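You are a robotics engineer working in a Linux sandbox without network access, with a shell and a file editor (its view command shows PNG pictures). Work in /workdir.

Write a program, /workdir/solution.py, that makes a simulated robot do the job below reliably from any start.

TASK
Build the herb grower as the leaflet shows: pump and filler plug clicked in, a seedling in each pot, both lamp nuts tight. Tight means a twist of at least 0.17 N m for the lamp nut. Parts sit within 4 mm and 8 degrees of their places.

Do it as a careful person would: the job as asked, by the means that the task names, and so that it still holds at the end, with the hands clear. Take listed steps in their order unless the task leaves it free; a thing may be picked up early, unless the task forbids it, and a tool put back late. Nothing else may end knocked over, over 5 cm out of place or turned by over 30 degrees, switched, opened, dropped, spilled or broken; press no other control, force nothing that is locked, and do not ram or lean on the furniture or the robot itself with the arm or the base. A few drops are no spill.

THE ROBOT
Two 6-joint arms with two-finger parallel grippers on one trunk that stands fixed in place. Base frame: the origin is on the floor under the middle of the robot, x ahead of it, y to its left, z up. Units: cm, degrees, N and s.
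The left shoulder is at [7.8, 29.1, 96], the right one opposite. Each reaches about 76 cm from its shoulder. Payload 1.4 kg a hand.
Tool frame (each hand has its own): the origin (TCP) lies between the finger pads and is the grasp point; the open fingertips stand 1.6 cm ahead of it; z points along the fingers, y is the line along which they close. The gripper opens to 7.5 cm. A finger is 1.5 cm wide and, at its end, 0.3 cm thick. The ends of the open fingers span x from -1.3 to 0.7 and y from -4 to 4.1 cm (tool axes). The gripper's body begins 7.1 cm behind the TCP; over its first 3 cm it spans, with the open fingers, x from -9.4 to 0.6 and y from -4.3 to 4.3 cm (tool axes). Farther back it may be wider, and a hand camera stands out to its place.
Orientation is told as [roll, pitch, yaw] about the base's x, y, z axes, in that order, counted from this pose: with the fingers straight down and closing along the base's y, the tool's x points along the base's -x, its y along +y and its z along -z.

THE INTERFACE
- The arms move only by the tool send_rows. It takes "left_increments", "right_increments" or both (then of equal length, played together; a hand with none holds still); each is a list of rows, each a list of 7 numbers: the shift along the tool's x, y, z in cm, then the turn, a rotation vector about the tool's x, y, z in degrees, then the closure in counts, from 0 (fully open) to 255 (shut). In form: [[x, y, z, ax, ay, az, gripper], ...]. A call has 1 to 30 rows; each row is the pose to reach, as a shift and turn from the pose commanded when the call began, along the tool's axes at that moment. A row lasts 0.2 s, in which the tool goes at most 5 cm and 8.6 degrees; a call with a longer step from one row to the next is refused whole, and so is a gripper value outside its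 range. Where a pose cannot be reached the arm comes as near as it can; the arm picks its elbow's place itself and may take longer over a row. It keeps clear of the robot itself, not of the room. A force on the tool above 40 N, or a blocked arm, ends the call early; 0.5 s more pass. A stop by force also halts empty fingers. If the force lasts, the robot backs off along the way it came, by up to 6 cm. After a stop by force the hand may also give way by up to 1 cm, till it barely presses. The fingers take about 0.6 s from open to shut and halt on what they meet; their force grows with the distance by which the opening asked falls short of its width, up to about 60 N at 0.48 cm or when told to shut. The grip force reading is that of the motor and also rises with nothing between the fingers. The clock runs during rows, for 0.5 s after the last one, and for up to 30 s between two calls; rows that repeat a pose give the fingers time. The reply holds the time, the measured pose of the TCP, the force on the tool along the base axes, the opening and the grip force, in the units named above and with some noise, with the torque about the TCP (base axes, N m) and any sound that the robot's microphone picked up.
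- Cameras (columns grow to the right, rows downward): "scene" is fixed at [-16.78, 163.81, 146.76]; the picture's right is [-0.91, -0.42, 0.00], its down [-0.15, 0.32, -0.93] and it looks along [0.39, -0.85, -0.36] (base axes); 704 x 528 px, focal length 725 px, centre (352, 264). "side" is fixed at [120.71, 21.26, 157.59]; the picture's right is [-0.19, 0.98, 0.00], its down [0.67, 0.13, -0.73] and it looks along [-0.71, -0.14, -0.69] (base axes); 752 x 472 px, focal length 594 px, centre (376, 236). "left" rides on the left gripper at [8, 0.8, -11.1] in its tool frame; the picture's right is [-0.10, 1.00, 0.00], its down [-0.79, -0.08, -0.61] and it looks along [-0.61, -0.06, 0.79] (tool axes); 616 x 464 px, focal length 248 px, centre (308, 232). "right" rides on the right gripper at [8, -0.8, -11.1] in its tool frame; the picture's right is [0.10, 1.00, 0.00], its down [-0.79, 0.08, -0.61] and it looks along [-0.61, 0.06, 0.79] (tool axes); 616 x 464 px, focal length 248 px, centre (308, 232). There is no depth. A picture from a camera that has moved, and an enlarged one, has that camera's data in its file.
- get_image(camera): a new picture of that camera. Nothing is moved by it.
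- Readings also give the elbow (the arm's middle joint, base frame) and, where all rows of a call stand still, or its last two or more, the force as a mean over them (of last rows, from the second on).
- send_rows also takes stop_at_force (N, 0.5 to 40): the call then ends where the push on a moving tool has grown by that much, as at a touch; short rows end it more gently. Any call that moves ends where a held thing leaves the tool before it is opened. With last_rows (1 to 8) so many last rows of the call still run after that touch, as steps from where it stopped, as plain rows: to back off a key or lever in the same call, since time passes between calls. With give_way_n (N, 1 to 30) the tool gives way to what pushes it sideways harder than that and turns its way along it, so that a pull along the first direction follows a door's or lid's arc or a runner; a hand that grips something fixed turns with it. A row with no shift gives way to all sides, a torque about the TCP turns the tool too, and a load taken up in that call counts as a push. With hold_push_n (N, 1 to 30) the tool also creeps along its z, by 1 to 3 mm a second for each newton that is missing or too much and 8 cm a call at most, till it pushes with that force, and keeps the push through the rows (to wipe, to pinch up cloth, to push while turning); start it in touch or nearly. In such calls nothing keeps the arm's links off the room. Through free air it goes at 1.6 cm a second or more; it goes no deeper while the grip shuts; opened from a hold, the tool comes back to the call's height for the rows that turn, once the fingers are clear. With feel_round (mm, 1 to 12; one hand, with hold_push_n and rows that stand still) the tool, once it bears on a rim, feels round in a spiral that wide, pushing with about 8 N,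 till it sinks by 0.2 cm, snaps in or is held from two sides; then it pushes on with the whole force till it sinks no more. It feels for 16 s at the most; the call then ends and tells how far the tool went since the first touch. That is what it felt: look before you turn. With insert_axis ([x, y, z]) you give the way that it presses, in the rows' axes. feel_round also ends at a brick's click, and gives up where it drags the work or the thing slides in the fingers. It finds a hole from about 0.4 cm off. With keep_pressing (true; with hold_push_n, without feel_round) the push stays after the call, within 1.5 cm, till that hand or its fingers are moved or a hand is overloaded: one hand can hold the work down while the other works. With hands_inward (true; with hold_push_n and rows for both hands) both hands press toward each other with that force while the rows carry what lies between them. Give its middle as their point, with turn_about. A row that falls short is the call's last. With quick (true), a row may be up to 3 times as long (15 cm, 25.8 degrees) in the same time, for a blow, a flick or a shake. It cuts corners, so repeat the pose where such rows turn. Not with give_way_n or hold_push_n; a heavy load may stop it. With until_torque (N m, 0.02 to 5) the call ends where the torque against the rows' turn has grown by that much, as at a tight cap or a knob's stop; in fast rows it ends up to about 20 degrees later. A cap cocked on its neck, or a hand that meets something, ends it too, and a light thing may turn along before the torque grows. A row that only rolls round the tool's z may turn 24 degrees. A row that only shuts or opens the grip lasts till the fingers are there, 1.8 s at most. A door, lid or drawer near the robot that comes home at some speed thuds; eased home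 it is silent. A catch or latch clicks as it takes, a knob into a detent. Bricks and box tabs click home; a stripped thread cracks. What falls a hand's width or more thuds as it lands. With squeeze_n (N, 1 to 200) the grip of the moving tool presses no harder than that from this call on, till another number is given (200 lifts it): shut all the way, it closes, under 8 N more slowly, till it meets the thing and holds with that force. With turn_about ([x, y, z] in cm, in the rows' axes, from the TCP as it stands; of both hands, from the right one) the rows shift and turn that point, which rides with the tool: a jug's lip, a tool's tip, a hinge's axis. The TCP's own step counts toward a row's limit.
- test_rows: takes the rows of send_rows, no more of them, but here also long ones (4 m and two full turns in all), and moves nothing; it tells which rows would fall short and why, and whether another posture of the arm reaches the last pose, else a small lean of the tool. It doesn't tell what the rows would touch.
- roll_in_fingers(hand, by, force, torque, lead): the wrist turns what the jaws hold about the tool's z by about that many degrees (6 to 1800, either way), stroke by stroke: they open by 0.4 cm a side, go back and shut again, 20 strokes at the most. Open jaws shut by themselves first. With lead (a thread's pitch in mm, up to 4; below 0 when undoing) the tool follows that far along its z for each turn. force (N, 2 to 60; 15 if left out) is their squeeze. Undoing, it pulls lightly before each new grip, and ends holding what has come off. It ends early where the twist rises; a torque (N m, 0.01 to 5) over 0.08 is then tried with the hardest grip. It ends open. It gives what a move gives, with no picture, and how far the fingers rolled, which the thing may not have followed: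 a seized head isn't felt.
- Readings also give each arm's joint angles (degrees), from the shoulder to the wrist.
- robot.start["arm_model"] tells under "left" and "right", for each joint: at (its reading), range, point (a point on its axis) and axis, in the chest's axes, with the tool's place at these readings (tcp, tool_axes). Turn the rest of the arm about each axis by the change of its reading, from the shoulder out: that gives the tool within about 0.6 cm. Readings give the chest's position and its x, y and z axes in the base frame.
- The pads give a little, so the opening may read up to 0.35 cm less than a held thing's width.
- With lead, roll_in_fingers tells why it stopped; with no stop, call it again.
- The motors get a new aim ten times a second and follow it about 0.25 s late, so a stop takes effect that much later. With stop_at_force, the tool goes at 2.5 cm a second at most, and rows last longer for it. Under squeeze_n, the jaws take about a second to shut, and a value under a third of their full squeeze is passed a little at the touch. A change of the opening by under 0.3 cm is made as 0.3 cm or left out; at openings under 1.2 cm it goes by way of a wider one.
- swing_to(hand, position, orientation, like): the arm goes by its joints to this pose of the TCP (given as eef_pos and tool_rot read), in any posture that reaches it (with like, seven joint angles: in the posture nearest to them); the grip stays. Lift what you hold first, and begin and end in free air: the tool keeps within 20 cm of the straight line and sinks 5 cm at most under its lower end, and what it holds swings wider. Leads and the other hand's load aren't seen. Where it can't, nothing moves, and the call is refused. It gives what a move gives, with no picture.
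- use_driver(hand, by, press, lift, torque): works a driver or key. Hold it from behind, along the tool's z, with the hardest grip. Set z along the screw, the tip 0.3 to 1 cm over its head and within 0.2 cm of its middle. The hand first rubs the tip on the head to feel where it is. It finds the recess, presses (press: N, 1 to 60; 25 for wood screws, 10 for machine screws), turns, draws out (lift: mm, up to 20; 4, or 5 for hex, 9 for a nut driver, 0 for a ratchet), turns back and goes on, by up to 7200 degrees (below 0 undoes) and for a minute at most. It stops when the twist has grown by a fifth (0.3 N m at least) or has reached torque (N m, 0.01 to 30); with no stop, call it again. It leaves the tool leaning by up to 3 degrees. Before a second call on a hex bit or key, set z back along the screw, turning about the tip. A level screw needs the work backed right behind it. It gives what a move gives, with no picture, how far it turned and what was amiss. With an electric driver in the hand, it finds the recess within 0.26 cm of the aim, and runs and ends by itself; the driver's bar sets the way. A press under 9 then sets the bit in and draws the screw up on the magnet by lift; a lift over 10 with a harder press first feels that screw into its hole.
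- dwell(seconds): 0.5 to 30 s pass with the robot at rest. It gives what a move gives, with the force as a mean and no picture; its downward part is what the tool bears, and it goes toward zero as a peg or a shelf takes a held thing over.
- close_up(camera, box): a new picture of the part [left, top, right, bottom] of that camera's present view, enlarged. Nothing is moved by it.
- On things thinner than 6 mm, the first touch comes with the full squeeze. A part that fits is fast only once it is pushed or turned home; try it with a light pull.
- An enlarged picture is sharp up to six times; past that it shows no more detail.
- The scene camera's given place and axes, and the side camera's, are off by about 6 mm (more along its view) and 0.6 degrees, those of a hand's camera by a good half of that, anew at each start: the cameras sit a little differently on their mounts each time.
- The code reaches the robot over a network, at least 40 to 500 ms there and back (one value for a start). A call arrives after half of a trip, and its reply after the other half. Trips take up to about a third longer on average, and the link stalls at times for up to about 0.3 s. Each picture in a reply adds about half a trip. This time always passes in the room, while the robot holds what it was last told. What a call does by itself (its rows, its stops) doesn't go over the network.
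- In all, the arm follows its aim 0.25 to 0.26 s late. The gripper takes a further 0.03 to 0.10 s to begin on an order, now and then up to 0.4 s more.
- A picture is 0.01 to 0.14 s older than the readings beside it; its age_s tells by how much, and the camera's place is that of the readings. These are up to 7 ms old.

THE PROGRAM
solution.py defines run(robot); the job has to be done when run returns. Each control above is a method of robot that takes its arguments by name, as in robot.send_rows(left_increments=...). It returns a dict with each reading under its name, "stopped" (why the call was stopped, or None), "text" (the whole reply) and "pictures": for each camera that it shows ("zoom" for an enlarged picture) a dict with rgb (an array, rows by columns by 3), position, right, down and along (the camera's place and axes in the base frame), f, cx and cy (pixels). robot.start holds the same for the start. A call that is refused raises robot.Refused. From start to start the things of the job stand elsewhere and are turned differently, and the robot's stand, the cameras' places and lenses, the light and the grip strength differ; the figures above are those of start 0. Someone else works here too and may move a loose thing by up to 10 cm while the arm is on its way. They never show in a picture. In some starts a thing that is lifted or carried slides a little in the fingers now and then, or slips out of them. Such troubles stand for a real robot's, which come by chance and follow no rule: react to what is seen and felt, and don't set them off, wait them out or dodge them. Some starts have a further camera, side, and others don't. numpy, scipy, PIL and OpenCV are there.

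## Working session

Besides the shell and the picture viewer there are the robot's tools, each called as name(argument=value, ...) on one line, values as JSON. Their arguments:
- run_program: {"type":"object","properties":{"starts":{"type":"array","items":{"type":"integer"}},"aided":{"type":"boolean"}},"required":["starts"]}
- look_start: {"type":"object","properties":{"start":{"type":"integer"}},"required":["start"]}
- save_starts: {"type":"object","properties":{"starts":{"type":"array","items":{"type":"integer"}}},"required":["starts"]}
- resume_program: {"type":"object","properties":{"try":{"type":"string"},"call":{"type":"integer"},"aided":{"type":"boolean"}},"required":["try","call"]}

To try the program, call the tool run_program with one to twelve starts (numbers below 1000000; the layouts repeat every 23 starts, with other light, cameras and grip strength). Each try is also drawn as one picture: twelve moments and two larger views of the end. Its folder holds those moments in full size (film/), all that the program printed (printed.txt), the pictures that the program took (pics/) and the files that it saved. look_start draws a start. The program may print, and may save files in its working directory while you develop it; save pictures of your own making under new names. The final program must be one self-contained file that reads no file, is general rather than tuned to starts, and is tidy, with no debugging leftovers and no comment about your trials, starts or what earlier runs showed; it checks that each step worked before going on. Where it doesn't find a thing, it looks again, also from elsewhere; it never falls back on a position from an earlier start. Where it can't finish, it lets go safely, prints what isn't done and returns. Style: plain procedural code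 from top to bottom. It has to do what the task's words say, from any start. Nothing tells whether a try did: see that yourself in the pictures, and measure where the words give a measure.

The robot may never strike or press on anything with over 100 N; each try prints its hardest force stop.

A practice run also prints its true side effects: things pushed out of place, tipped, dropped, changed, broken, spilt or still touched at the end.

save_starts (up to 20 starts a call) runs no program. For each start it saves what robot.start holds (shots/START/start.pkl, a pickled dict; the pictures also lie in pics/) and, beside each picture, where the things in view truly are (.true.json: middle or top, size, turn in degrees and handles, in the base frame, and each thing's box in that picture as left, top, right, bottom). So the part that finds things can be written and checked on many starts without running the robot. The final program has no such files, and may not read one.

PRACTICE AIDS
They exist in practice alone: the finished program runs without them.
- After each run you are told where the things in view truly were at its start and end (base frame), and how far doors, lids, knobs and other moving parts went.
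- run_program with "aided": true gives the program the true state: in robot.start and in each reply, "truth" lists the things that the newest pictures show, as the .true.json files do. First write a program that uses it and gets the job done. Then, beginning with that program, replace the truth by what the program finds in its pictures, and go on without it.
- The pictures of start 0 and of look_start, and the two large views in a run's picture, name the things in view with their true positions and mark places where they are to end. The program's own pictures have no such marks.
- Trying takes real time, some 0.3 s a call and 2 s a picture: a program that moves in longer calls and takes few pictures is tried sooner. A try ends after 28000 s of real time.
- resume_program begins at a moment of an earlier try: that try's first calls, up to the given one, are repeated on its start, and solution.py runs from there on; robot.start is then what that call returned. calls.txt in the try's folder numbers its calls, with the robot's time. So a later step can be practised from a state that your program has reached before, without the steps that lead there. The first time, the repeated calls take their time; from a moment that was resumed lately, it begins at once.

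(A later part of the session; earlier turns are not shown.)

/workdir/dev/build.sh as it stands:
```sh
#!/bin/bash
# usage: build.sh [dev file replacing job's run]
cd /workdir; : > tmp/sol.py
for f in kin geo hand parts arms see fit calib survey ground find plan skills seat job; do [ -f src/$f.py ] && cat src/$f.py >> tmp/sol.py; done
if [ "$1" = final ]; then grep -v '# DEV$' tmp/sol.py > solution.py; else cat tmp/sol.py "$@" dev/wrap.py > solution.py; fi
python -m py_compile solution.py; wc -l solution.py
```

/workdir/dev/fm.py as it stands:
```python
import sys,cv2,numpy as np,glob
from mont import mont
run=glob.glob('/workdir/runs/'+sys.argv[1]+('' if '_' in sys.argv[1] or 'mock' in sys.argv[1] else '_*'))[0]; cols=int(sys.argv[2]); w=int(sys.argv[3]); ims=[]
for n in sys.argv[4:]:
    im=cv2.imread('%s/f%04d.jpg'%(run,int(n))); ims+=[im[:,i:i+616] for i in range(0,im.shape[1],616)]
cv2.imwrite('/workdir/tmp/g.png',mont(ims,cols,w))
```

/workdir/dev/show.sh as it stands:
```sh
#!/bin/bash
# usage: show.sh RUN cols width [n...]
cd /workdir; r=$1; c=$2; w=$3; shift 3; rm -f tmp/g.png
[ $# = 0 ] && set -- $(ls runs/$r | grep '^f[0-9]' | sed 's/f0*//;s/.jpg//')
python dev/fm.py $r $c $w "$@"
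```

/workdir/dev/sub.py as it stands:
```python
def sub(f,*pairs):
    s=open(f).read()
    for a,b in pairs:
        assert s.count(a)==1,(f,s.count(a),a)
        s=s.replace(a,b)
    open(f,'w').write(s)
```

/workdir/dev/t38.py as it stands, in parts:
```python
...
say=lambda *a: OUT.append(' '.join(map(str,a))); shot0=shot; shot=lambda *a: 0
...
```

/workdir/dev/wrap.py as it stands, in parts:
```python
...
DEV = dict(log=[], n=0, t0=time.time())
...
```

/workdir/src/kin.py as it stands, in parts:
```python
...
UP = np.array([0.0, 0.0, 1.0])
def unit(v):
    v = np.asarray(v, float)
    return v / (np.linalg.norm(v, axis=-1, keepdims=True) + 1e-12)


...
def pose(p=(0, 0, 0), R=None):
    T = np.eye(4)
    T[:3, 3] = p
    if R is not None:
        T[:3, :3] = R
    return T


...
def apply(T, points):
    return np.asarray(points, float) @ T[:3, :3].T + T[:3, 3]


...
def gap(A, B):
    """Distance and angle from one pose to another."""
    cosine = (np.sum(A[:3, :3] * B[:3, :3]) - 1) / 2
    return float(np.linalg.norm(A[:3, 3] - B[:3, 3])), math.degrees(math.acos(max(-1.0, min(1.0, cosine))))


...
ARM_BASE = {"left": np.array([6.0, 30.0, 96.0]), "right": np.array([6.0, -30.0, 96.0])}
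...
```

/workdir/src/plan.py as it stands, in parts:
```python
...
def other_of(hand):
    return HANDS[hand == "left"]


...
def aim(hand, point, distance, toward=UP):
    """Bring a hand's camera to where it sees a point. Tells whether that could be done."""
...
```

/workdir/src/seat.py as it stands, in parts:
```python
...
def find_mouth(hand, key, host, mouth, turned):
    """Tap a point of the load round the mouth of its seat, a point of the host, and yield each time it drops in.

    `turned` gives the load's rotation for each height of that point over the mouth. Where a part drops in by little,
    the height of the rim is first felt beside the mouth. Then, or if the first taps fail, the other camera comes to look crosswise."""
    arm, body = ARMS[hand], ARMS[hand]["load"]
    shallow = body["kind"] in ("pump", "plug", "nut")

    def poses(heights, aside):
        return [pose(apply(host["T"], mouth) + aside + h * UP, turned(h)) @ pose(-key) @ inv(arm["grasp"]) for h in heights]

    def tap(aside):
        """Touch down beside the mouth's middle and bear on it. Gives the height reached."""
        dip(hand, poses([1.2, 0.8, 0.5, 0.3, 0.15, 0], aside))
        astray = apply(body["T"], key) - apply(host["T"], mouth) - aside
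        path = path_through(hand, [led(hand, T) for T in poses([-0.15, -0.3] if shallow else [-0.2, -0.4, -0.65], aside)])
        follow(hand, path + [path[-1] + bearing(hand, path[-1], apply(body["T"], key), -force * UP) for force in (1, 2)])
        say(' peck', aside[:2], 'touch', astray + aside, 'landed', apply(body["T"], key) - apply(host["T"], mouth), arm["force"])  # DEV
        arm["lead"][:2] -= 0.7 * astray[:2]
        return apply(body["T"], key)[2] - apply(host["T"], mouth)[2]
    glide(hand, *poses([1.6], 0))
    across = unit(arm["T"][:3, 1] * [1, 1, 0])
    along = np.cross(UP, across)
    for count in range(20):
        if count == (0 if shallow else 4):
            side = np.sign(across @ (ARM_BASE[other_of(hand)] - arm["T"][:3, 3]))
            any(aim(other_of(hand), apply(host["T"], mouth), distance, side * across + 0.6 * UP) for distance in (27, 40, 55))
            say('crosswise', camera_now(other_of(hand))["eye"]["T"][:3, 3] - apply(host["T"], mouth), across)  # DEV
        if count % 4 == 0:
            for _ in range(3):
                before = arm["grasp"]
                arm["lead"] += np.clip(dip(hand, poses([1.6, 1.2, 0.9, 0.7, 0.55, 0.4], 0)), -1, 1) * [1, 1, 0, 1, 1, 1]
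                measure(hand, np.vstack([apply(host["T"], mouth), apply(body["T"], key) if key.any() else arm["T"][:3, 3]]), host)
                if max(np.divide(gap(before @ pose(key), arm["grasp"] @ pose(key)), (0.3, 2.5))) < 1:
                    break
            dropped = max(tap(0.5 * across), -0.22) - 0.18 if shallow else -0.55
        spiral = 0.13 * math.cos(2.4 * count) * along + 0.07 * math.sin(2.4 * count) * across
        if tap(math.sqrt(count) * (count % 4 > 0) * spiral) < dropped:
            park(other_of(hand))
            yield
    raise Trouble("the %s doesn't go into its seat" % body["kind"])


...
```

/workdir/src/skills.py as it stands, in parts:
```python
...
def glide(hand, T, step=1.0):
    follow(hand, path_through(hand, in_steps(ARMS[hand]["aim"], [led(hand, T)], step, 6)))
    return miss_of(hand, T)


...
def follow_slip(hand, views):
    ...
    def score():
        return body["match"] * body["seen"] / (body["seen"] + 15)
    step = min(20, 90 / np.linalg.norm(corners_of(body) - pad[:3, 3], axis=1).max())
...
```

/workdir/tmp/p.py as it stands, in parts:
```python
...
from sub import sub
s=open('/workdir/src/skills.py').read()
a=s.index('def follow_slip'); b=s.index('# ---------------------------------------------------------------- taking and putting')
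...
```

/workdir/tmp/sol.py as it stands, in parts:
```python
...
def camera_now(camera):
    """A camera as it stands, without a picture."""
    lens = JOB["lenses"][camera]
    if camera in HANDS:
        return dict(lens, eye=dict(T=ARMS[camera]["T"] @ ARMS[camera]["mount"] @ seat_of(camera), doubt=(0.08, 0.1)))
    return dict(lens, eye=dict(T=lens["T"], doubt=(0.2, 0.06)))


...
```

```bash
cd /workdir && dev/build.sh && export OMP_NUM_THREADS=1 && (timeout 550 python dev/t38.py bar runs/050_start22 runs/050_start44 runs/050_start25 runs/050_start29 runs/050_start36 > tmp/o1.txt 2>&1 &  timeout 550 python dev/t38.py post runs/050_start39 runs/050_start22 runs/050_start40 > tmp/o2.txt 2>&1; wait); cut -c1-200 tmp/o1.txt tmp/o2.txt
```

```text
2506 solution.py
start22 576   refit bar n877 m0.98 w0.80 err [ 0.05 -0.08 -0.11] tilt 6.7/6 | tank n115 m0.90 w0.61 err [ 0.18 -0.18 -0.09] tilt 0.1/0 |   slip? held 0.96
start22 579   refit bar n528 m0.98 w0.97 err [ 0.03 -0.09  0.02] tilt 7.1/7 | post n66 m0.93 w0.77 err [ 0.    0.05 -0.11] tilt 0.1/0 |   slip? held 0.95
start22 610   refit bar n504 m0.95 w0.85 err [-0.06 -0.   -0.08] tilt 6.3/6 | tank n111 m0.96 w0.63 err [ 0.11 -0.05  0.09] tilt 0.1/0 |   slip? held 0.92
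start22 613   refit bar n39 m0.97 w0.96 err [ 0.01 -0.06  0.05] tilt 7.4/7 | post n78 m0.81 w0.86 err [ 0.12 -0.3   0.04] tilt 0.1/0 |   slip? held 0.70
start22 619   refit bar n438 m0.38 w0.41 err [-0.08  0.04  0.2 ] tilt 9.2/10 | post n7 m0.50 w0.25 err [ 0.26 -0.21  0.07] tilt 0.1/0 |   slip? held 0.37   SLIPPED 0.90 (0.44, 4.96)   refit bar n423 m
start22 622   refit bar n445 m0.43 w0.35 err [-0.02  0.3   0.19] tilt 9.5/9 | post n15 m0.69 w0.34 err [ 0.18 -0.12  0.1 ] tilt 0.1/0 |   slip? held 0.41   SLIPPED 0.71 (0.29, 3.87)   refit bar n418 m
start22 625   refit bar n189 m0.97 w0.78 err [ 0.06 -0.06  0.11] tilt 5.6/5 | post n8 m0.44 w0.22 err [ 0.47 -0.11  0.1 ] tilt 0.1/2 |   slip? held 0.90
start22 629   refit bar n631 m0.89 w0.66 err [ 0.    0.02 -0.07] tilt 6.1/6 | post n97 m0.62 w0.20 err [ 0.01 -0.07  0.06] tilt 0.1/1 |   slip? held 0.87
start44 525   refit bar n350 m1.00 w0.93 err [-0.03 -0.03 -0.04] tilt 6.3/6 | tank n54 m0.96 w0.73 err [ 0.05  0.45 -0.08] tilt 0.1/0 |   slip? held 0.96
start44 529   refit bar n160 m0.99 w0.88 err [-0.07 -0.1   0.05] tilt 8.5/8 | post n0 m0.00 w0.00 err [-0.15  0.24 -0.09] tilt 0.1/1 |   slip? held 0.91
start44 557   refit bar n272 m1.00 w0.94 err [-0.06 -0.01 -0.16] tilt 7.2/8 | tank n88 m0.99 w0.77 err [ 0.02  0.45 -0.08] tilt 0.1/0 |   slip? held 0.94
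start44 560   refit bar n0 m0.00 w0.00 err [-0.01 -0.1  -0.23] tilt 8.6/10 | post n0 m0.00 w0.00 err [-0.03  0.26 -0.09] tilt 0.1/0 |   slip? held 0.00
start44 569   refit bar n0 m0.00 w0.00 err [ 0.07 -0.03 -0.13] tilt 8.6/10 | post n0 m0.00 w0.00 err [-0.13  0.27 -0.1 ] tilt 0.1/1 |   slip? held 0.00
start44 572   refit bar n0 m0.00 w0.00 err [ 0.02 -0.17 -0.24] tilt 17.2/17 | post n0 m0.00 w0.00 err [-0.32 -0.   -0.11] tilt 0.1/3 |   slip? held 0.00
start44 575   refit bar n12 m0.46 w0.23 err [-0.03 -0.03  0.38] tilt 31.9/16 | post n0 m0.00 w0.00 err [-0.31  0.02 -0.12] tilt 0.1/4 |   slip? held 0.21   SLIPPED 0.53 (0.75, 12.62)   refit bar n17 m
start44 588   refit bar n162 m0.37 w0.23 err [-0.   -0.1  -0.69] tilt 9.2/8 | post n0 m0.00 w0.00 err [ 0.02  0.16 -0.14] tilt 0.1/0 |   slip? held 0.34   SLIPPED 0.87 (0.44, 5.22)   refit bar n135 m0
start44 591   refit bar n149 m0.97 w0.93 err [-0.06  0.08 -0.27] tilt 9.4/9 | post n0 m0.00 w0.00 err [ 0.03  0.01 -0.14] tilt 0.1/0 |   slip? held 0.88
start44 596   refit bar n620 m0.97 w0.98 err [-0.11  0.07 -0.14] tilt 7.7/8 | post n66 m0.82 w0.44 err [ 0.01  0.55 -0.15] tilt 0.1/2 |   slip? held 0.95
start44 602   refit bar n640 m0.97 w0.97 err [-0.1   0.12 -0.26] tilt 7.7/8 | post n73 m0.81 w0.60 err [ 0.07  0.56 -0.17] tilt 0.1/2 |   slip? held 0.95
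start44 607   refit bar n432 m0.97 w0.95 err [ 0.   -0.02 -0.24] tilt 8.0/9 | post n88 m0.82 w0.90 err [ 0.    0.38 -0.18] tilt 0.1/1 |   slip? held 0.94
start44 618   refit bar n261 m0.95 w0.94 err [-0.01 -0.05 -0.27] tilt 7.6/7 | post n63 m0.88 w0.47 err [ 0.02  0.36 -0.17] tilt 0.1/1 |   slip? held 0.90
start44 629   refit bar n236 m0.97 w0.94 err [-0.03 -0.02 -0.29] tilt 8.4/8 | post n62 m0.78 w0.40 err [-0.05  0.34 -0.17] tilt 0.1/1 |   slip? held 0.92
start44 666   refit bar n499 m0.98 w0.90 err [-0.1  -0.09  0.01] tilt 6.9/6 | tank n56 m0.98 w0.76 err [ 0.07  0.41 -0.16] tilt 0.1/0 |   slip? held 0.95
start44 669   refit bar n213 m0.96 w0.95 err [-0.07 -0.16 -0.1 ] tilt 8.1/8 | post n137 m0.94 w0.88 err [ 0.05  0.23 -0.2 ] tilt 0.1/0 |   slip? held 0.90
start44 677   refit bar n76 m0.99 w0.70 err [-0.05 -0.04 -0.13] tilt 9.0/9 | post n11 m0.92 w0.46 err [ 0.04  0.45 -0.2 ] tilt 0.1/2 |   slip? held 0.82
start44 680   refit bar n106 m0.99 w0.85 err [-0.11  0.01 -0.2 ] tilt 8.7/8 | post n0 m0.00 w0.00 err [-0.26  0.5  -0.19] tilt 0.1/3 |   slip? held 0.87
start44 683   refit bar n117 m0.74 w0.20 err [-0.08  0.1  -0.21] tilt 8.6/7 | post n0 m0.00 w0.00 err [-0.31  0.48 -0.18] tilt 0.1/3 |   slip? held 0.65   SLIPPED 0.96 (0.33, 6.35)   refit bar n132 m0
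start44 689   refit bar n515 m1.00 w0.98 err [ 0.07  0.08 -0.12] tilt 6.3/6 | post n111 m0.54 w0.73 err [ 0.05  0.31 -0.19] tilt 0.1/2 |   slip? held 0.97
start25 536   refit bar n899 m0.99 w0.87 err [ 0.05 -0.08 -0.17] tilt 6.6/7 | tank n155 m0.92 w0.64 err [ 0.09 -0.06 -0.04] tilt 0.0/0 |   slip? held 0.97
start25 539   refit bar n549 m1.00 w0.97 err [-0.02 -0.01 -0.08] tilt 8.0/8 | post n43 m0.93 w0.72 err [ 0.12  0.05 -0.06] tilt 0.0/2 |   slip? held 0.97
start25 545   refit bar n666 m0.98 w0.86 err [-0.1   0.11 -0.07] tilt 8.4/8 | post n11 m0.92 w0.81 err [ 0.27  0.03 -0.05] tilt 0.0/2 |   slip? held 0.96
start25 549   refit bar n887 m0.98 w0.94 err [-0.11 -0.01 -0.06] tilt 7.2/8 | post n83 m0.71 w0.85 err [ 0.02  0.04 -0.04] tilt 0.0/2 |   slip? held 0.96
start29 540   refit bar n690 m0.95 w0.89 err [ 0.12 -0.05  0.04] tilt 7.8/7 | tank n62 m0.81 w0.50 err [ 0.2  -0.03  0.  ] tilt 0.0/0 |   slip? held 0.93
start29 543   refit bar n40 m0.98 w0.63 err [-0.01 -0.08  0.15] tilt 8.0/7 | post n0 m0.00 w0.00 err [ 0.1  -0.01 -0.02] tilt 0.0/0 |   slip? held 0.71
start29 572   refit bar n716 m0.94 w0.81 err [ 0.09 -0.04  0.09] tilt 7.5/8 | tank n73 m0.81 w0.52 err [0.12 0.   0.13] tilt 0.0/0 |   slip? held 0.92
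start29 575   refit bar n214 m0.96 w0.97 err [-0.03 -0.01  0.03] tilt 7.6/8 | post n81 m0.95 w0.93 err [ 0.14 -0.08  0.07] tilt 0.0/0 |   slip? held 0.90
start29 581   refit bar n320 m0.97 w0.89 err [-0.03  0.14  0.12] tilt 8.5/9 | post n23 m0.58 w0.54 err [0.17 0.31 0.11] tilt 0.0/1 |   slip? held 0.93
start29 585   refit bar n699 m0.97 w0.95 err [ 0.11 -0.05 -0.1 ] tilt 9.2/9 | post n66 m0.72 w0.44 err [0.03 0.13 0.17] tilt 0.0/0 |   slip? held 0.95
start29 589   refit bar n665 m0.98 w0.96 err [ 0.07 -0.05 -0.07] tilt 7.2/8 | post n82 m0.35 w0.13 err [0.3  0.14 0.18] tilt 0.0/1 |   slip? held 0.96 the post isn't where it was
start36 527   refit bar n977 m0.94 w0.91 err [-0.09  0.12 -0.04] tilt 8.3/9 | tank n0 m0.00 w0.00 err [-0.04  0.11 -0.02] tilt 0.0/0 |   slip? held 0.93
start36 531   refit bar n599 m0.97 w0.96 err [ 0.01  0.12 -0.04] tilt 7.8/8 | post n234 m0.88 w0.96 err [ 0.05  0.16 -0.07] tilt 0.0/1 |   slip? held 0.94
start36 561   refit bar n562 m0.99 w0.91 err [ 0.01  0.04 -0.15] tilt 6.8/6 | tank n0 m0.00 w0.00 err [0.05 0.08 0.01] tilt 0.0/0 |   slip? held 0.97
start36 565   refit bar n117 m0.96 w0.86 err [ 0.14  0.08 -0.05] tilt 7.3/7 | post n177 m0.86 w0.91 err [ 0.05  0.01 -0.04] tilt 0.0/1 |   slip? held 0.85
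start36 571   refit bar n255 m0.95 w0.79 err [-0.09  0.1  -0.09] tilt 8.7/8 | post n0 m0.00 w0.00 err [-0.03  0.04 -0.04] tilt 0.0/0 |   slip? held 0.90
start36 575   refit bar n545 m0.97 w0.81 err [ 0.    0.03 -0.21] tilt 7.7/7 | post n58 m0.92 w0.46 err [ 0.11 -0.   -0.02] tilt 0.0/1 |   slip? held 0.94
start39 475   refit post n305 m0.86 w0.72 err [-0.01 -0.07 -0.05] tilt 1.5/1 | tank n28 m0.86 w0.74 err [ 0.04 -0.04 -0.07] tilt 0.1/0 |   slip? held 0.82
start39 479   refit post n274 m0.84 w0.64 err [ 0.07 -0.15 -0.23] tilt 0.5/1 | tank n47 m0.90 w0.52 err [ 0.11  0.07 -0.06] tilt 0.1/0 |   slip? held 0.79
start39 517   refit post n204 m0.60 w0.07 err [-0.29 -0.05 -0.1 ] tilt 0.6/3 | tank n70 m0.65 w0.51 err [ 0.1  -0.01 -0.07] tilt 0.1/0 |   slip? held 0.56   SLIPPED 0.75 (1.02, 3.96)   refit post n205
start39 521   refit post n232 m0.81 w0.34 err [ 0.16 -0.13 -0.04] tilt 0.6/1 | tank n77 m0.67 w0.40 err [ 0.08 -0.06 -0.07] tilt 0.1/0 |   slip? held 0.76
start22 450   refit post n316 m0.75 w0.63 err [ 0.11 -0.11  0.06] tilt 0.4/0 | tank n24 m0.92 w0.70 err [ 0.03 -0.12 -0.04] tilt 0.1/0 |   slip? held 0.72
start22 454   refit post n316 m0.89 w0.66 err [ 0.07 -0.06  0.02] tilt 1.3/1 | tank n32 m0.73 w0.46 err [-0.02 -0.15 -0.01] tilt 0.1/0 |   slip? held 0.85
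start22 518   refit post n242 m0.91 w0.64 err [-0.   -0.04 -0.14] tilt 1.9/2 | tank n22 m0.96 w0.69 err [ 0.05 -0.11 -0.06] tilt 0.1/0 |   slip? held 0.86
start22 521   refit post n147 m0.92 w0.35 err [ 0.1  -0.03 -0.05] tilt 0.6/1 | tank n0 m0.00 w0.00 err [ 0.25 -0.04 -0.03] tilt 0.1/0 |   slip? held 0.83
start40 456   refit post n319 m0.85 w0.73 err [ 0.09  0.01 -0.03] tilt 2.4/2 | tank n25 m0.96 w0.75 err [ 0.01 -0.16  0.02] tilt 0.1/0 |   slip? held 0.81
start40 460   refit post n312 m0.84 w0.70 err [ 0.11 -0.06  0.02] tilt 0.9/1 | tank n30 m0.77 w0.52 err [-0.02 -0.23  0.06] tilt 0.1/0 |   slip? held 0.80
start40 502   refit post n260 m0.88 w0.61 err [-0.01  0.07 -0.01] tilt 1.7/2 | tank n27 m0.96 w0.70 err [-0.07  0.01  0.06] tilt 0.1/0 |   slip? held 0.83
start40 505   refit post n153 m0.83 w0.45 err [ 0.07 -0.14 -0.03] tilt 0.6/1 | tank n0 m0.00 w0.00 err [ 0.19 -0.17  0.08] tilt 0.1/0 |   slip? held 0.76
start40 517   refit post n389 m0.89 w0.76 err [ 0.01 -0.09 -0.04] tilt 0.3/0 | tank n35 m0.78 w0.54 err [-0.03 -0.04  0.06] tilt 0.1/0 |   slip? held 0.85
```

```bash
cd /workdir/dev && python - <<'EOF'
from sub import sub
sub('/workdir/src/skills.py',
 ('''body["seen"] / (body["seen"] + 15)''','''body["seen"] / (body["seen"] + 10 + 2 * body["shape"]["radius"])'''))
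sub('/workdir/src/seat.py',
 ('''    the height of the rim is first felt beside the mouth. Then, or if the first taps fail, the other camera comes to look crosswise."""
''','''    the height of the rim is first felt beside the mouth. Then, or if the load is hardly seen or the first taps fail,
    the other hand's camera comes to look crosswise."""
'''),
 ('''        return apply(body["T"], key)[2] - apply(host["T"], mouth)[2]
    glide(hand, *poses([1.6], 0))
    across = unit(arm["T"][:3, 1] * [1, 1, 0])
    along = np.cross(UP, across)
    for count in range(20):
        if count == (0 if shallow else 4):
            side = np.sign(across @ (ARM_BASE[other_of(hand)] - arm["T"][:3, 3]))
            any(aim(other_of(hand), apply(host["T"], mouth), distance, side * across + 0.6 * UP) for distance in (27, 40, 55))
            say('crosswise', camera_now(other_of(hand))["eye"]["T"][:3, 3] - apply(host["T"], mouth), across)  # DEV
        if count % 4 == 0:
            for _ in range(3):
''','''        return apply(body["T"], key)[2] - apply(host["T"], mouth)[2]

    def look_crosswise():
        side = np.sign(across @ (ARM_BASE[other_of(hand)] - arm["T"][:3, 3]))
        say('crosswise', across)  # DEV
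        return any(aim(other_of(hand), apply(host["T"], mouth), distance, side * across + 0.6 * UP) for distance in (27, 40, 55))
    glide(hand, *poses([1.6], 0))
    across = unit(arm["T"][:3, 1] * [1, 1, 0])
    along, crosswise = np.cross(UP, across), False
    for count in range(20):
        if count % 4 == 0:
            for _ in range(3):
                if shallow or count or body["seen"] < 30:
                    crosswise = crosswise or look_crosswise()
'''),
 ('''                if max(np.divide(gap(before @ pose(key), arm["grasp"] @ pose(key)), (0.3, 2.5))) < 1:
                    break
''','''                steady = max(np.divide(gap(before @ pose(key), arm["grasp"] @ pose(key)), (0.3, 2.5))) < 1
                if steady and (crosswise or body["seen"] >= 30):
                    break
'''))
EOF
cd /workdir && dev/build.sh && export OMP_NUM_THREADS=1 && (timeout 560 python dev/t38.py seedling runs/050_start44 runs/050_start22 runs/050_start39 runs/050_start41 > tmp/o1.txt 2>&1 &  timeout 560 python dev/t38.py nut runs/050_start39 runs/050_start22 runs/050_start40 runs/050_start41 > tmp/o2.txt 2>&1; wait); cut -c1-200 tmp/o1.txt tmp/o2.txt
```

```text
2511 solution.py
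start44 316   refit seedling n119 m0.84 w0.45 err [-0.01  0.02 -0.17] tilt 0.9/1 | pot n95 m0.99 w0.68 err [-0.06 -0.02 -0.09] tilt 0.0/0 |   slip? held 0.74
start44 341   refit seedling n136 m0.94 w0.70 err [-0.03  0.   -0.08] tilt 0.4/0 | pot n103 m0.99 w0.69 err [ 0.03  0.02 -0.07] tilt 0.0/0 |   slip? held 0.84
start44 364   refit seedling n145 m0.30 w0.17 err [-0.57  0.74 -0.51] tilt 1.6/4 | pot n129 m0.98 w0.97 err [-0.05  0.   -0.06] tilt 0.0/0 |   slip? held 0.27   SLIPPED 0.86 (1.00, 3.24)   refit seedl
start44 367   refit seedling n95 m0.99 w0.87 err [-0.07 -0.03 -0.06] tilt 2.3/3 | pot n132 m0.99 w0.97 err [-0.07  0.06 -0.08] tilt 0.0/0 |   slip? held 0.84
start44 394   refit seedling n78 m0.80 w0.63 err [ 0.07  0.02 -0.3 ] tilt 0.5/3 | pot n192 m0.98 w0.95 err [-0.07  0.04 -0.14] tilt 0.0/0 |   slip? held 0.65
start22 334   refit seedling n169 m0.95 w0.87 err [ 0.   -0.01  0.06] tilt 1.1/2 | pot n223 m0.99 w0.94 err [ 0.08  0.02 -0.06] tilt 0.0/0 |   slip? held 0.86
start22 356   refit seedling n173 m0.99 w0.97 err [-0.01  0.06  0.06] tilt 0.9/1 | pot n210 m1.00 w0.97 err [0.03 0.05 0.01] tilt 0.1/0 |   slip? held 0.90
start22 381   refit seedling n147 m0.89 w0.57 err [ 0.04  0.   -0.05] tilt 1.1/1 | pot n61 m0.98 w0.51 err [ 0.06 -0.06 -0.09] tilt 0.1/0 |   slip? held 0.80
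start22 403   refit seedling n188 m0.97 w0.97 err [ 0.1  -0.11  0.01] tilt 1.4/1 | pot n178 m0.98 w0.95 err [ 0.15 -0.09 -0.03] tilt 0.1/0 |   slip? held 0.89
start39 365   refit seedling n155 m0.96 w0.95 err [-0.03  0.02 -0.05] tilt 1.3/3 | pot n151 m0.98 w0.96 err [ 0.02  0.02 -0.05] tilt 0.0/0 |   slip? held 0.86
start39 388   refit seedling n142 m0.96 w0.93 err [ 0.02  0.02 -0.04] tilt 0.5/1 | pot n117 m0.99 w0.94 err [-0.04  0.05 -0.03] tilt 0.0/0 |   slip? held 0.86
start39 411   refit seedling n141 m0.99 w0.96 err [ 0.08 -0.08  0.04] tilt 0.8/1 | pot n191 m0.99 w0.96 err [ 0.12 -0.01 -0.04] tilt 0.0/0 |   slip? held 0.88
start39 432   refit seedling n184 m0.95 w0.96 err [0.09 0.01 0.01] tilt 0.5/1 | pot n200 m1.00 w0.96 err [ 0.08 -0.03 -0.04] tilt 0.0/0 |   slip? held 0.87
start41 317   refit seedling n158 m0.96 w0.94 err [ 0.03 -0.15 -0.13] tilt 1.8/2 | pot n151 m0.99 w0.97 err [-0.06 -0.14 -0.1 ] tilt 0.1/0 |   slip? held 0.86
start41 340   refit seedling n181 m0.98 w0.96 err [-0.11 -0.08 -0.12] tilt 0.6/1 | pot n207 m1.00 w0.97 err [-0.1  -0.06 -0.08] tilt 0.1/0 |   slip? held 0.89
start41 362   refit seedling n193 m0.98 w0.97 err [ 0.01 -0.12 -0.14] tilt 0.7/1 | pot n199 m0.99 w0.98 err [ 0.03 -0.13 -0.14] tilt 0.1/0 |   slip? held 0.90
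start41 387   refit seedling n190 m0.96 w0.96 err [ 0.03 -0.12 -0.06] tilt 1.4/3 | pot n201 m0.99 w0.97 err [-0.02 -0.08 -0.07] tilt 0.1/0 |   slip? held 0.88
start39 653   refit nut n206 m0.42 w0.43 err [ 9.9  48.15 21.59] tilt 0.2/0 | post n98 m0.98 w0.86 err [ 0.05 -0.05 -0.04] tilt 0.0/0 |   slip? held 0.39   SLIPPED 0.53 (0.32, 21.80)   refit nut n211 
Traceback (most recent call last):
  File "/workdir/dev/t38.py", line 14, in <module>
    n=int(l[1:].split()[0]); R.start=R.log[n-1][2]; restore(R,run,n)
                                                    ~~~~~~~^^^^^^^^^
  File "<string>", line 28, in restore
  File "src/arms.py", line 85, in note
    q = joints_read(hand, reply)
  File "src/kin.py", line 89, in joints_read
    q = reply[hand + "_joint angles"]
        ~~~~~^^^^^^^^^^^^^^^^^^^^^^^^
KeyError: 'left_joint angles'
```

```bash
cd /workdir && sed -i "s/R.start=R.log\[n-1\]\[2\]; restore/R.start=[r for _,_,r in R.log[:n] if 'left_eef_pos' in r][-1]; restore/" dev/t38.py && awk -F'[][ ]' '$2>=640 && $2<=700' runs/050_start39/log.txt | cut -c1-220 | head -70; export OMP_NUM_THREADS=1; timeout 500 python dev/t38.py nut runs/050_start39 runs/050_start22 runs/050_start40 runs/050_start41 2>&1 | cut -c1-220
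```

```text
[640 1086s]   refit tank n173 m0.88 w0.82 err [ 0.07 -0.02  0.04] tilt 0.0/0 |
[640 1086s] WATCH tank 173 0.88 0.82 | deck 314 0.73 0.87 | bar 838 1.00 0.99 | plug 45 0.98 0.58 | pot 56 0.89 0.56 | pot 58 0.83 0.56 | pot 60 0.92 0.54 | pump 0 0.00 0.00 | seedling 30 0.84 0.45 | seedling 22 0.78 0.3
[640 1086s] take nut left 21.23 [38.42 -3.12 75.45] tilt 0 tool [ 0.48 -0.43 -0.77] rest False
[644 1106s]   refit nut n242 m0.40 w0.46 err [-3.45 12.64 -0.05] tilt 0.0/0 |
[645 1108s]    home [-0.04  0.19 -0.24  0.24  0.16 -0.  ] [-0.5 -0.4  2.9]
[646 1109s]    home [-0.09  0.1  -0.25  0.17  0.23 -0.11] [0.  0.5 0.5]
[647 1110s]    home [-0.01  0.05 -0.14  0.23  0.31 -0.12] [-0.4 -0.5 -0.1]
[648 1111s]    fingers 2.6 57.6 [-0.82  0.49  0.92]
[649 1112s]    fingers 2.6 57.1 [-0.52 -0.3   0.7 ]
[650 1114s] kept holding nut
[653 1120s]   slip? held 0.35 best 0.52 (0.628268215401333, 29.441986728641265)
[653 1120s]   refit nut n219 m0.53 w0.62 err [10.08 48.33 21.46] tilt 29.6/0 | post n98 m0.98 w0.86 err [ 0.06 -0.01 -0.05] tilt 0.0/0 |
[653 1120s] TROUBLE the nut can't be put there as it is held
[653 1120s] kept STEP
[657 1125s]   refit tank n248 m0.64 w0.66 err [ 0.05 -0.12 -0.  ] tilt 0.0/0 |
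[657 1125s] WATCH tank 248 0.64 0.66 | deck 304 0.97 0.87 | bar 721 0.99 0.98 | plug 43 0.91 0.79 | pot 34 0.91 0.78 | pot 32 0.94 0.76 | pot 19 0.90 0.74 | pump 0 0.00 0.00 | seedling 13 0.71 0.77 | seedling 17 0.89 0.7
[657 1125s] kept holding nut
[657 1125s] TROUBLE the nut can't be put there as it is held
[657 1125s] kept STEP
[660 1129s]   refit tank n250 m0.62 w0.69 err [ 0.05 -0.12 -0.  ] tilt 0.0/0 |
[660 1129s] WATCH tank 250 0.62 0.69 | deck 301 0.97 0.88 | bar 718 0.99 0.98 | plug 43 0.91 0.79 | pot 36 0.92 0.79 | pot 32 0.88 0.70 | pot 20 0.90 0.80 | pump 0 0.00 0.00 | seedling 14 0.80 0.78 | seedling 17 0.83 0.7
[662 1135s]   slip? held 0.48 best 0.62 (0.44114703098302893, 39.2960637014481)
[662 1135s]   refit nut n209 m0.66 w0.69 err [ 1.51 53.27  4.86] tilt 38.8/0 |
[664 1139s]   slip? held 0.58 best 0.66 (0.21545726164680332, 16.013677553615974)
[664 1139s]   refit nut n192 m0.71 w0.54 err [ 1.77 53.34  5.  ] tilt 16.2/0 |
[667 1152s]   slip? held 0.65 best 0.66 (0.08100327163559486, 0.632081708141958)
[667 1152s]   refit nut n201 m0.70 w0.56 err [-0.43 29.24  5.07] tilt 0.5/0 |
[668 1154s]    home [ 0.12 -0.12 -0.02  0.04 -0.2  -0.04] [-1.1  1.   1.3]
[670 1157s]    fingers 3.82 0.2 [-0.82  1.11  1.51]
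[672 1158s]   refit nut n287 m0.80 w0.56 err [ 0.53 29.35 -0.04] tilt 0.1/0 |
[672 1158s] take nut left 41.43 [42.53 13.75 75.46] tilt 0 tool [ 0.55  0.33 -0.77] rest False
[675 1173s]   refit nut n242 m0.78 w0.52 err [ 0.46 29.3  -0.04] tilt 0.5/0 |
[676 1175s]    home [-0.04  0.03 -0.21 -0.08  0.24  0.25] [-1.5  1.5  1.6]
[677 1176s]    home [-0.22  0.03 -0.36 -0.01  0.27  0.12] [-0.5  1.   1.2]
[678 1177s]    home [ 0.    0.02 -0.08 -0.14  0.2   0.14] [-0.5 -0.4  0.6]
[679 1178s]    fingers 2.37 57.3 [-0.15 -0.08  1.05]
[680 1179s]    fingers 2.37 56.4 [-0.21 -0.33  1.2 ]
[681 1181s] kept holding nut
[684 1185s]   slip? held 0.90 best 0.00 (0.0, 2.091309789151873e-06)
[684 1185s]   refit nut n183 m0.98 w0.94 err [ 9.88 48.2  21.53] tilt 0.2/0 | post n99 m0.96 w0.86 err [ 0.04 -0.01 -0.06] tilt 0.0/0 |
[687 1194s] crosswise [  1.6  -37.03  13.49] [-0.42  0.91  0.  ]
[690 1197s]   slip? held 0.89 best 0.00 (0.06930265649894866, 0.0863312594887811)
[690 1197s]   refit nut n208 m0.97 w0.93 err [10.03 48.31 20.1 ] tilt 0.3/0 | post n40 m0.90 w0.80 err [-0.04 -0.08 -0.01] tilt 0.0/0 |
[692 1202s]  peck [-0.21  0.45] touch [-0.23  0.47  0.3 ] landed [-0.11  0.47 -0.  ] [0.1 0.2 3. ]
[694 1206s]  peck [-0. -0.] touch [-0.02  0.05  0.3 ] landed [-0.08  0.04 -0.28] [ 2.1 -0.7  3.9]
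[696 1213s]  pressed 6 [ 0.05  0.05  0.09 -0.1  -0.12  0.07] [-1.7  0.3  0.7] True
[697 1216s] started 90 [ 0.02  0.05 -0.13] [-5.  -1.5  0.1] [-0.01 -0.02  0.06]
[699 1218s]    fingers 3.17 0.2 [-1.87 -1.04 -0.76]
start39 653   refit nut n206 m0.42 w0.43 err [ 9.9  48.15 21.59] tilt 0.2/0 | post n98 m0.98 w0.86 err [ 0.05 -0.05 -0.04] tilt 0.0/0 |   slip? held 0.39   SLIPPED 0.53 (0.32, 21.80)   refit nut n211 m0.52 w0.66 err [ 9.
start39 684   refit nut n184 m0.99 w0.97 err [ 9.9  48.19 21.51] tilt 0.3/0 | post n97 m0.98 w0.87 err [ 0.05 -0.04 -0.06] tilt 0.0/0 |   slip? held 0.93
start39 690   refit nut n208 m0.98 w0.94 err [10.01 48.25 20.09] tilt 0.3/0 | post n40 m0.90 w0.80 err [-0.02 -0.13 -0.03] tilt 0.0/0 |   slip? held 0.92
start39 777   refit nut n151 m0.97 w0.92 err [-0.03 -0.05 -0.04] tilt 0.4/0 | post n20 m0.90 w0.72 err [-0.   -0.03 -0.01] tilt 0.1/0 |   slip? held 0.90
start39 783   refit nut n212 m0.99 w0.98 err [-0.08 -0.08 -0.03] tilt 0.4/0 | post n64 m0.95 w0.48 err [-0.06 -0.03  0.01] tilt 0.1/0 |   slip? held 0.93
start22 654   refit nut n184 m0.99 w0.99 err [-2.88 62.49 22.09] tilt 0.6/0 | post n98 m0.92 w0.85 err [-0.04 -0.19  0.03] tilt 0.1/0 |   slip? held 0.93
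start22 660   refit nut n196 m0.95 w0.93 err [-3.1  62.57 20.67] tilt 0.6/0 | post n29 m0.83 w0.42 err [-0.09 -0.12 -0.02] tilt 0.1/0 |   slip? held 0.90
start22 749   refit nut n182 m0.98 w0.96 err [ 0.   -0.04 -0.18] tilt 0.3/1 | post n46 m0.98 w0.88 err [ 0.02 -0.09 -0.11] tilt 0.0/0 |   slip? held 0.92
start22 755   refit nut n281 m0.97 w0.95 err [-0.01 -0.01 -0.03] tilt 0.3/0 | post n34 m0.94 w0.47 err [ 0.06 -0.08 -0.08] tilt 0.0/0 |   slip? held 0.93
start40 622   refit nut n161 m0.96 w0.90 err [ 0.45 57.94 22.24] tilt 1.6/31 | post n91 m0.90 w0.88 err [-0.02 -0.13 -0.  ] tilt 0.0/0 |   slip? held 0.89
start40 628   refit nut n177 m0.93 w0.86 err [ 0.4  57.89 20.59] tilt 0.1/31 | post n40 m0.78 w0.82 err [ 0.02 -0.07  0.04] tilt 0.1/0 |   slip? held 0.86
start40 731   refit nut n188 m0.98 w0.96 err [ 0.05  0.02 -0.07] tilt 0.7/0 | post n60 m0.98 w0.87 err [ 0.01  0.01 -0.07] tilt 0.1/0 |   slip? held 0.92
start40 737   refit nut n280 m0.92 w0.89 err [ 0.03  0.03 -0.03] tilt 0.3/0 | post n30 m0.87 w0.44 err [ 0.01  0.09 -0.02] tilt 0.1/0 |   slip? held 0.88
start41 587   refit nut n191 m0.93 w0.93 err [ 0.03 -0.23 -0.15] tilt 0.2/1 | post n94 m0.67 w0.82 err [-0.01 -0.16 -0.06] tilt 0.1/0 |   slip? held 0.87
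start41 593   refit nut n186 m0.93 w0.93 err [-0.04 -0.11 -0.14] tilt 0.2/0 | post n48 m0.76 w0.88 err [-0.01 -0.12 -0.01] tilt 0.1/0 |   slip? held 0.87
start41 680   refit nut n192 m0.99 w0.98 err [ -0.11 -30.53   3.14] tilt 0.3/0 | post n107 m0.99 w0.88 err [ 0.17 -0.01 -0.06] tilt 0.2/0 |   slip? held 0.93
start41 686   refit nut n278 m0.97 w0.92 err [ -0.11 -30.53   0.91] tilt 0.4/0 | post n37 m0.89 w0.45 err [ 0.04 -0.09  0.01] tilt 0.2/0 |   slip? held 0.93
```

```bash
cd /workdir && dev/show.sh 050_start39 2 900 644 653 672 684
```

```text
(no output)
```

View /workdir/tmp/g.png

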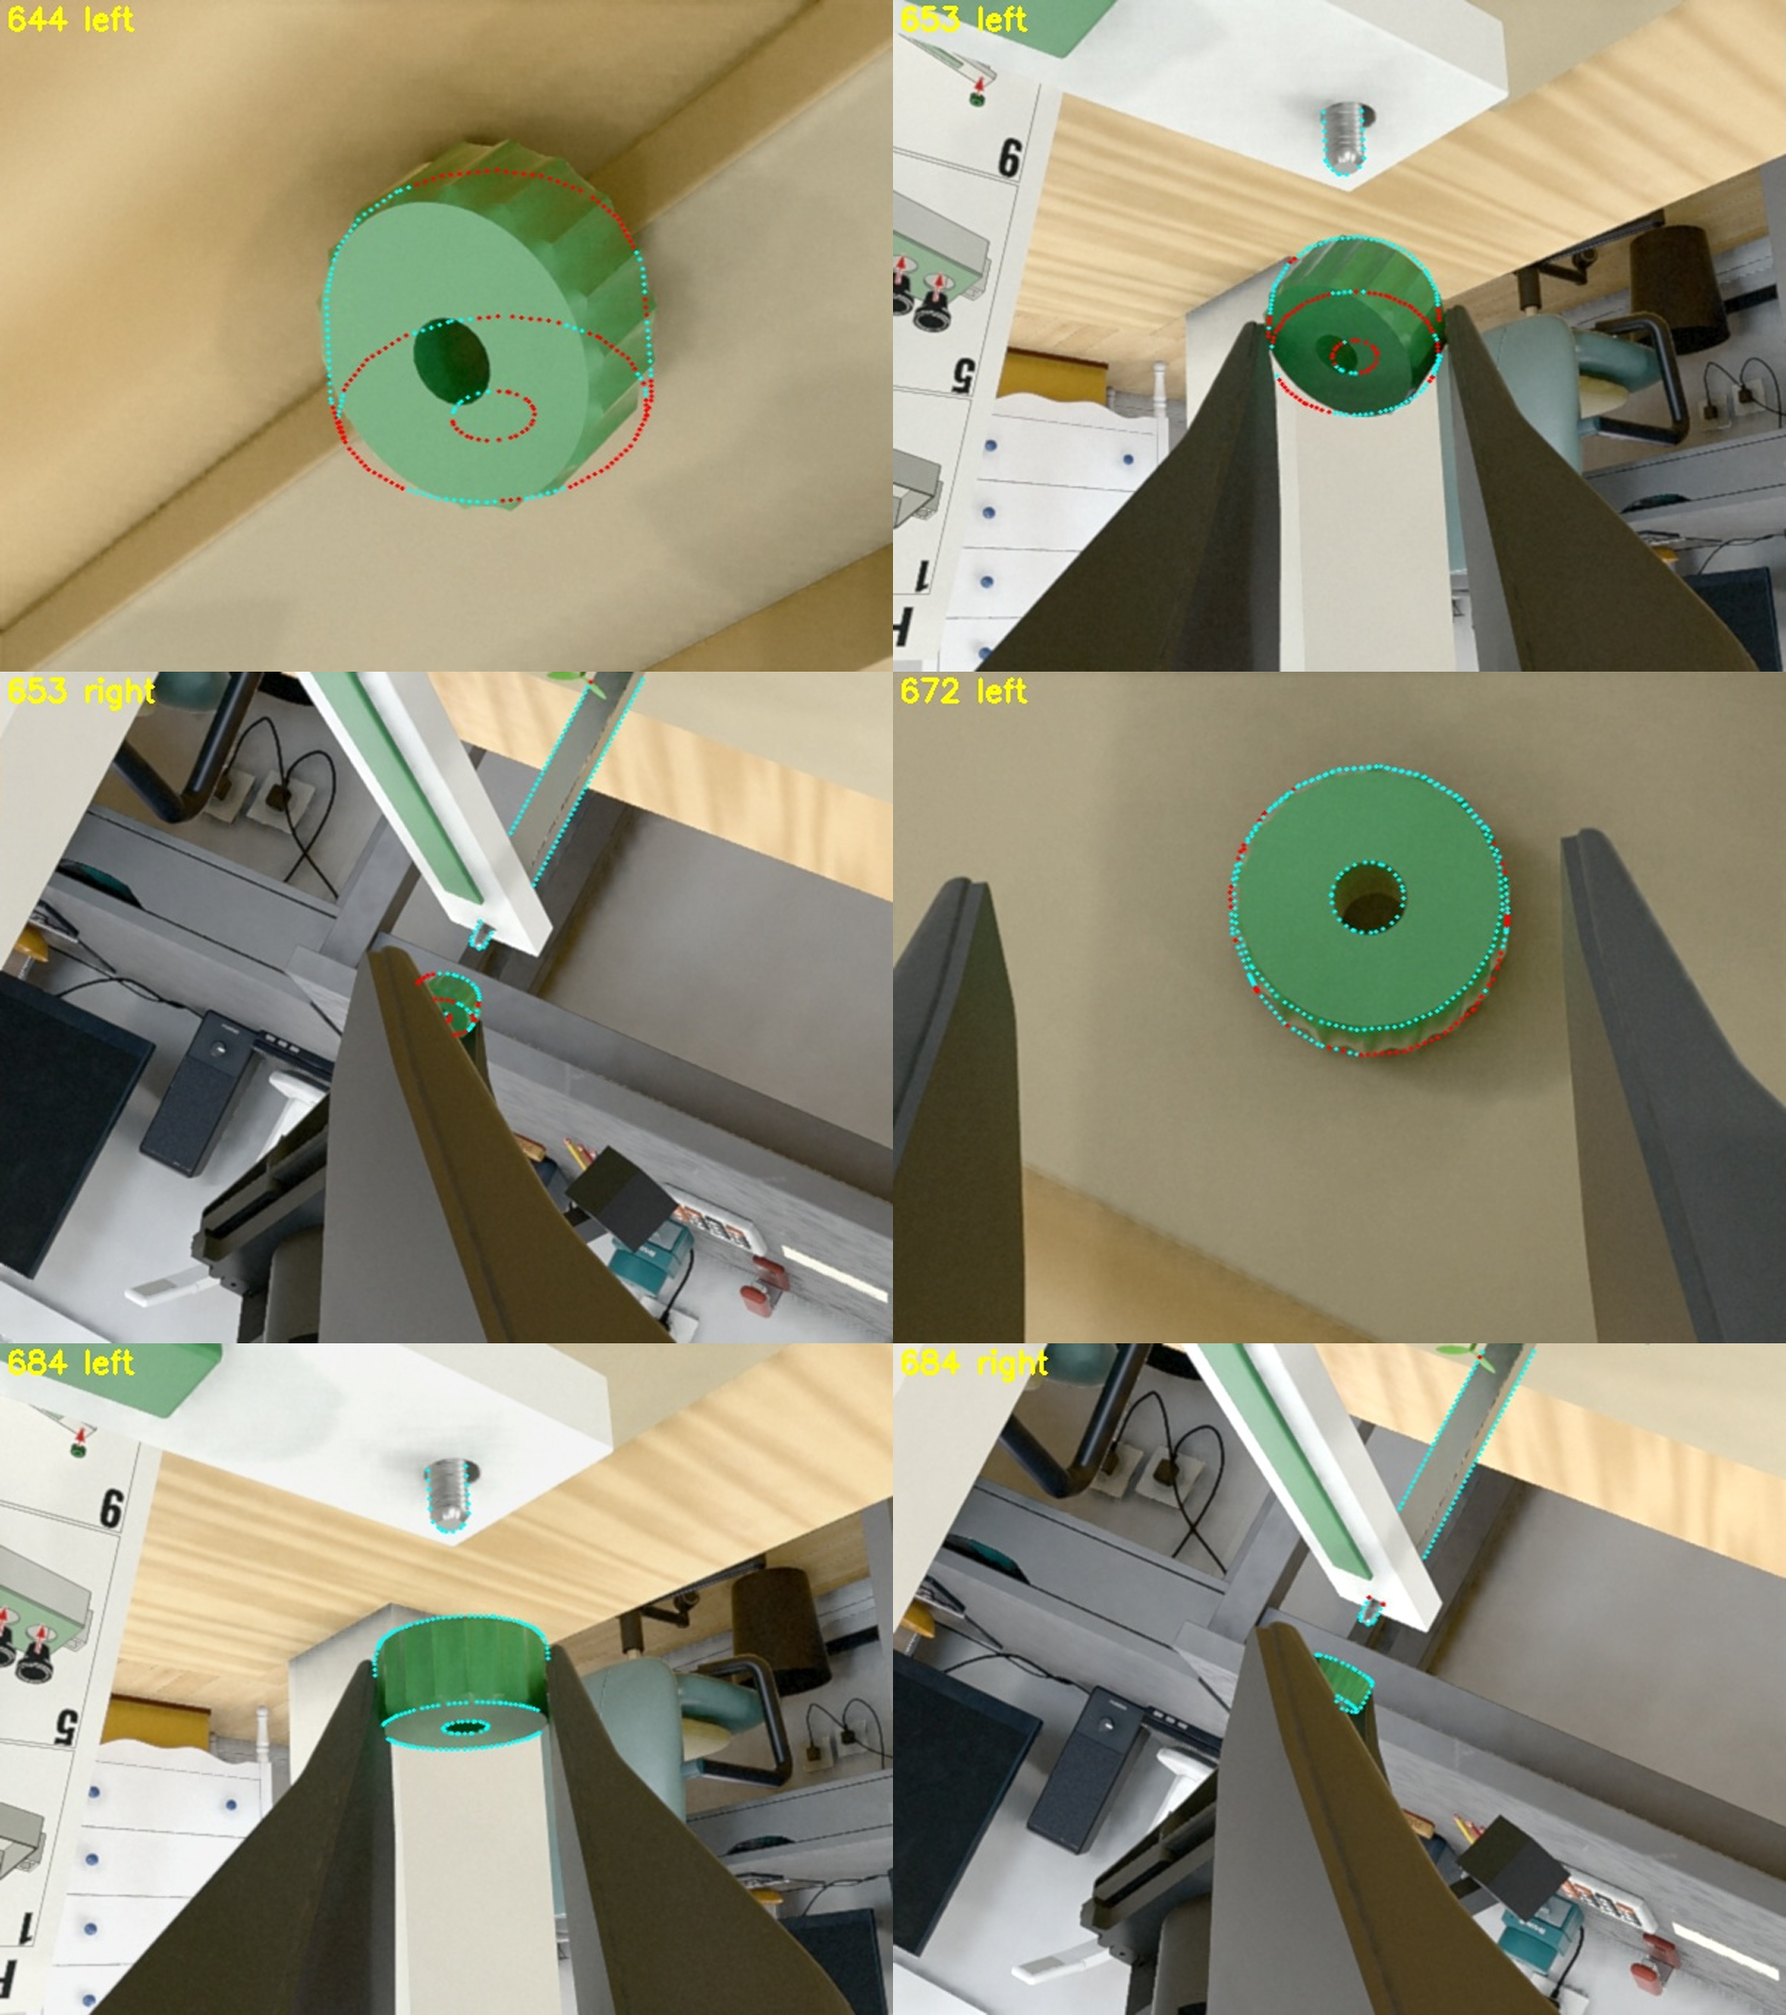

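```bash
cd /workdir && export OMP_NUM_THREADS=1 && dev/build.sh && (timeout 560 python dev/mock.py 0 0 2>&1 | tail -5); grep -n -E "Traceback|Error|TROUBLE|END|Not done" runs/mock0/log.txt | head -20; tail -3 runs/mock0/log.txt | cut -c1-200; df -h /workdir | tail -1
```

```text
2511 solution.py
real 248 s, cpu 249 s, 217 MB
112:[171 282s] TROUBLE the deck doesn't go into its seat
151:[235 385s] TROUBLE the deck doesn't go into its seat
156:[239 387s] TROUBLE the deck can't be put down
206:[316 507s] TROUBLE the deck doesn't sit on its seat
251:[387 626s] TROUBLE the deck doesn't go into its seat
290:[452 729s] TROUBLE the deck doesn't go into its seat
322:[480 764s] TROUBLE the fingers missed the deck
373:[557 888s] TROUBLE the deck doesn't go into its seat
375:Not done: deck, plug, pot, seedling, post, bar, nut, because the deck doesn't go into its seat.
381:[568 906s] END 4
[566 901s]   refit deck n530 m0.12 w0.08 err [-0.24 -0.52  1.35] tilt 18.8/0 |
[568 906s] END 4
FINAL plug [-32.3 -15.    0. ] 0 | pot [-1.8 -9.8  2.1] 0 | pot [-45.7  -9.7   1.1] 75 | pot [-24.4  -8.4   2.1] 0 | pot [-30.5   2.    2.1] 0 | tank [0. 0. 3.] 0 | bar [ 7.5 14.8  0.8] 0 | nut [ 48.2
/dev/vda        252G  5.0G   77G   7% /
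```

```bash
cd /workdir && sed -n 150,162p runs/mock0/log.txt | cut -c1-200
```

```text
[235 385s]  peck [-0.13  0.28] touch [-0.94 -0.24 -0.04] landed [-0.78  0.47 -0.11] [0 0 0]
[235 385s] TROUBLE the deck doesn't go into its seat
Trouble: the deck doesn't go into its seat
[235 385s] kept STEP
[239 387s]   refit tank n970 m0.78 w0.82 err [ 0.02  0.01 -0.02] tilt 0.0/0 |
[239 387s] WATCH tank 970 0.78 0.82 | pump 36 0.92 0.75 |
[239 387s] TROUBLE the deck can't be put down
Trouble: the deck can't be put down
[239 387s] kept STEP
[243 389s]   refit tank n905 m0.79 w0.76 err [ 0.02  0.01 -0.01] tilt 0.0/0 |
[243 389s] WATCH tank 905 0.79 0.76 | pump 71 0.93 0.82 |
[243 389s] kept holding deck
[246 391s]   refit deck n1033 m0.86 w0.97 err [ 0.02 -0.   -0.02] tilt 0.0/0 | tank n717 m0.75 w0.83 err [ 0.03  0.01 -0.02] tilt 0.0/0 |
```

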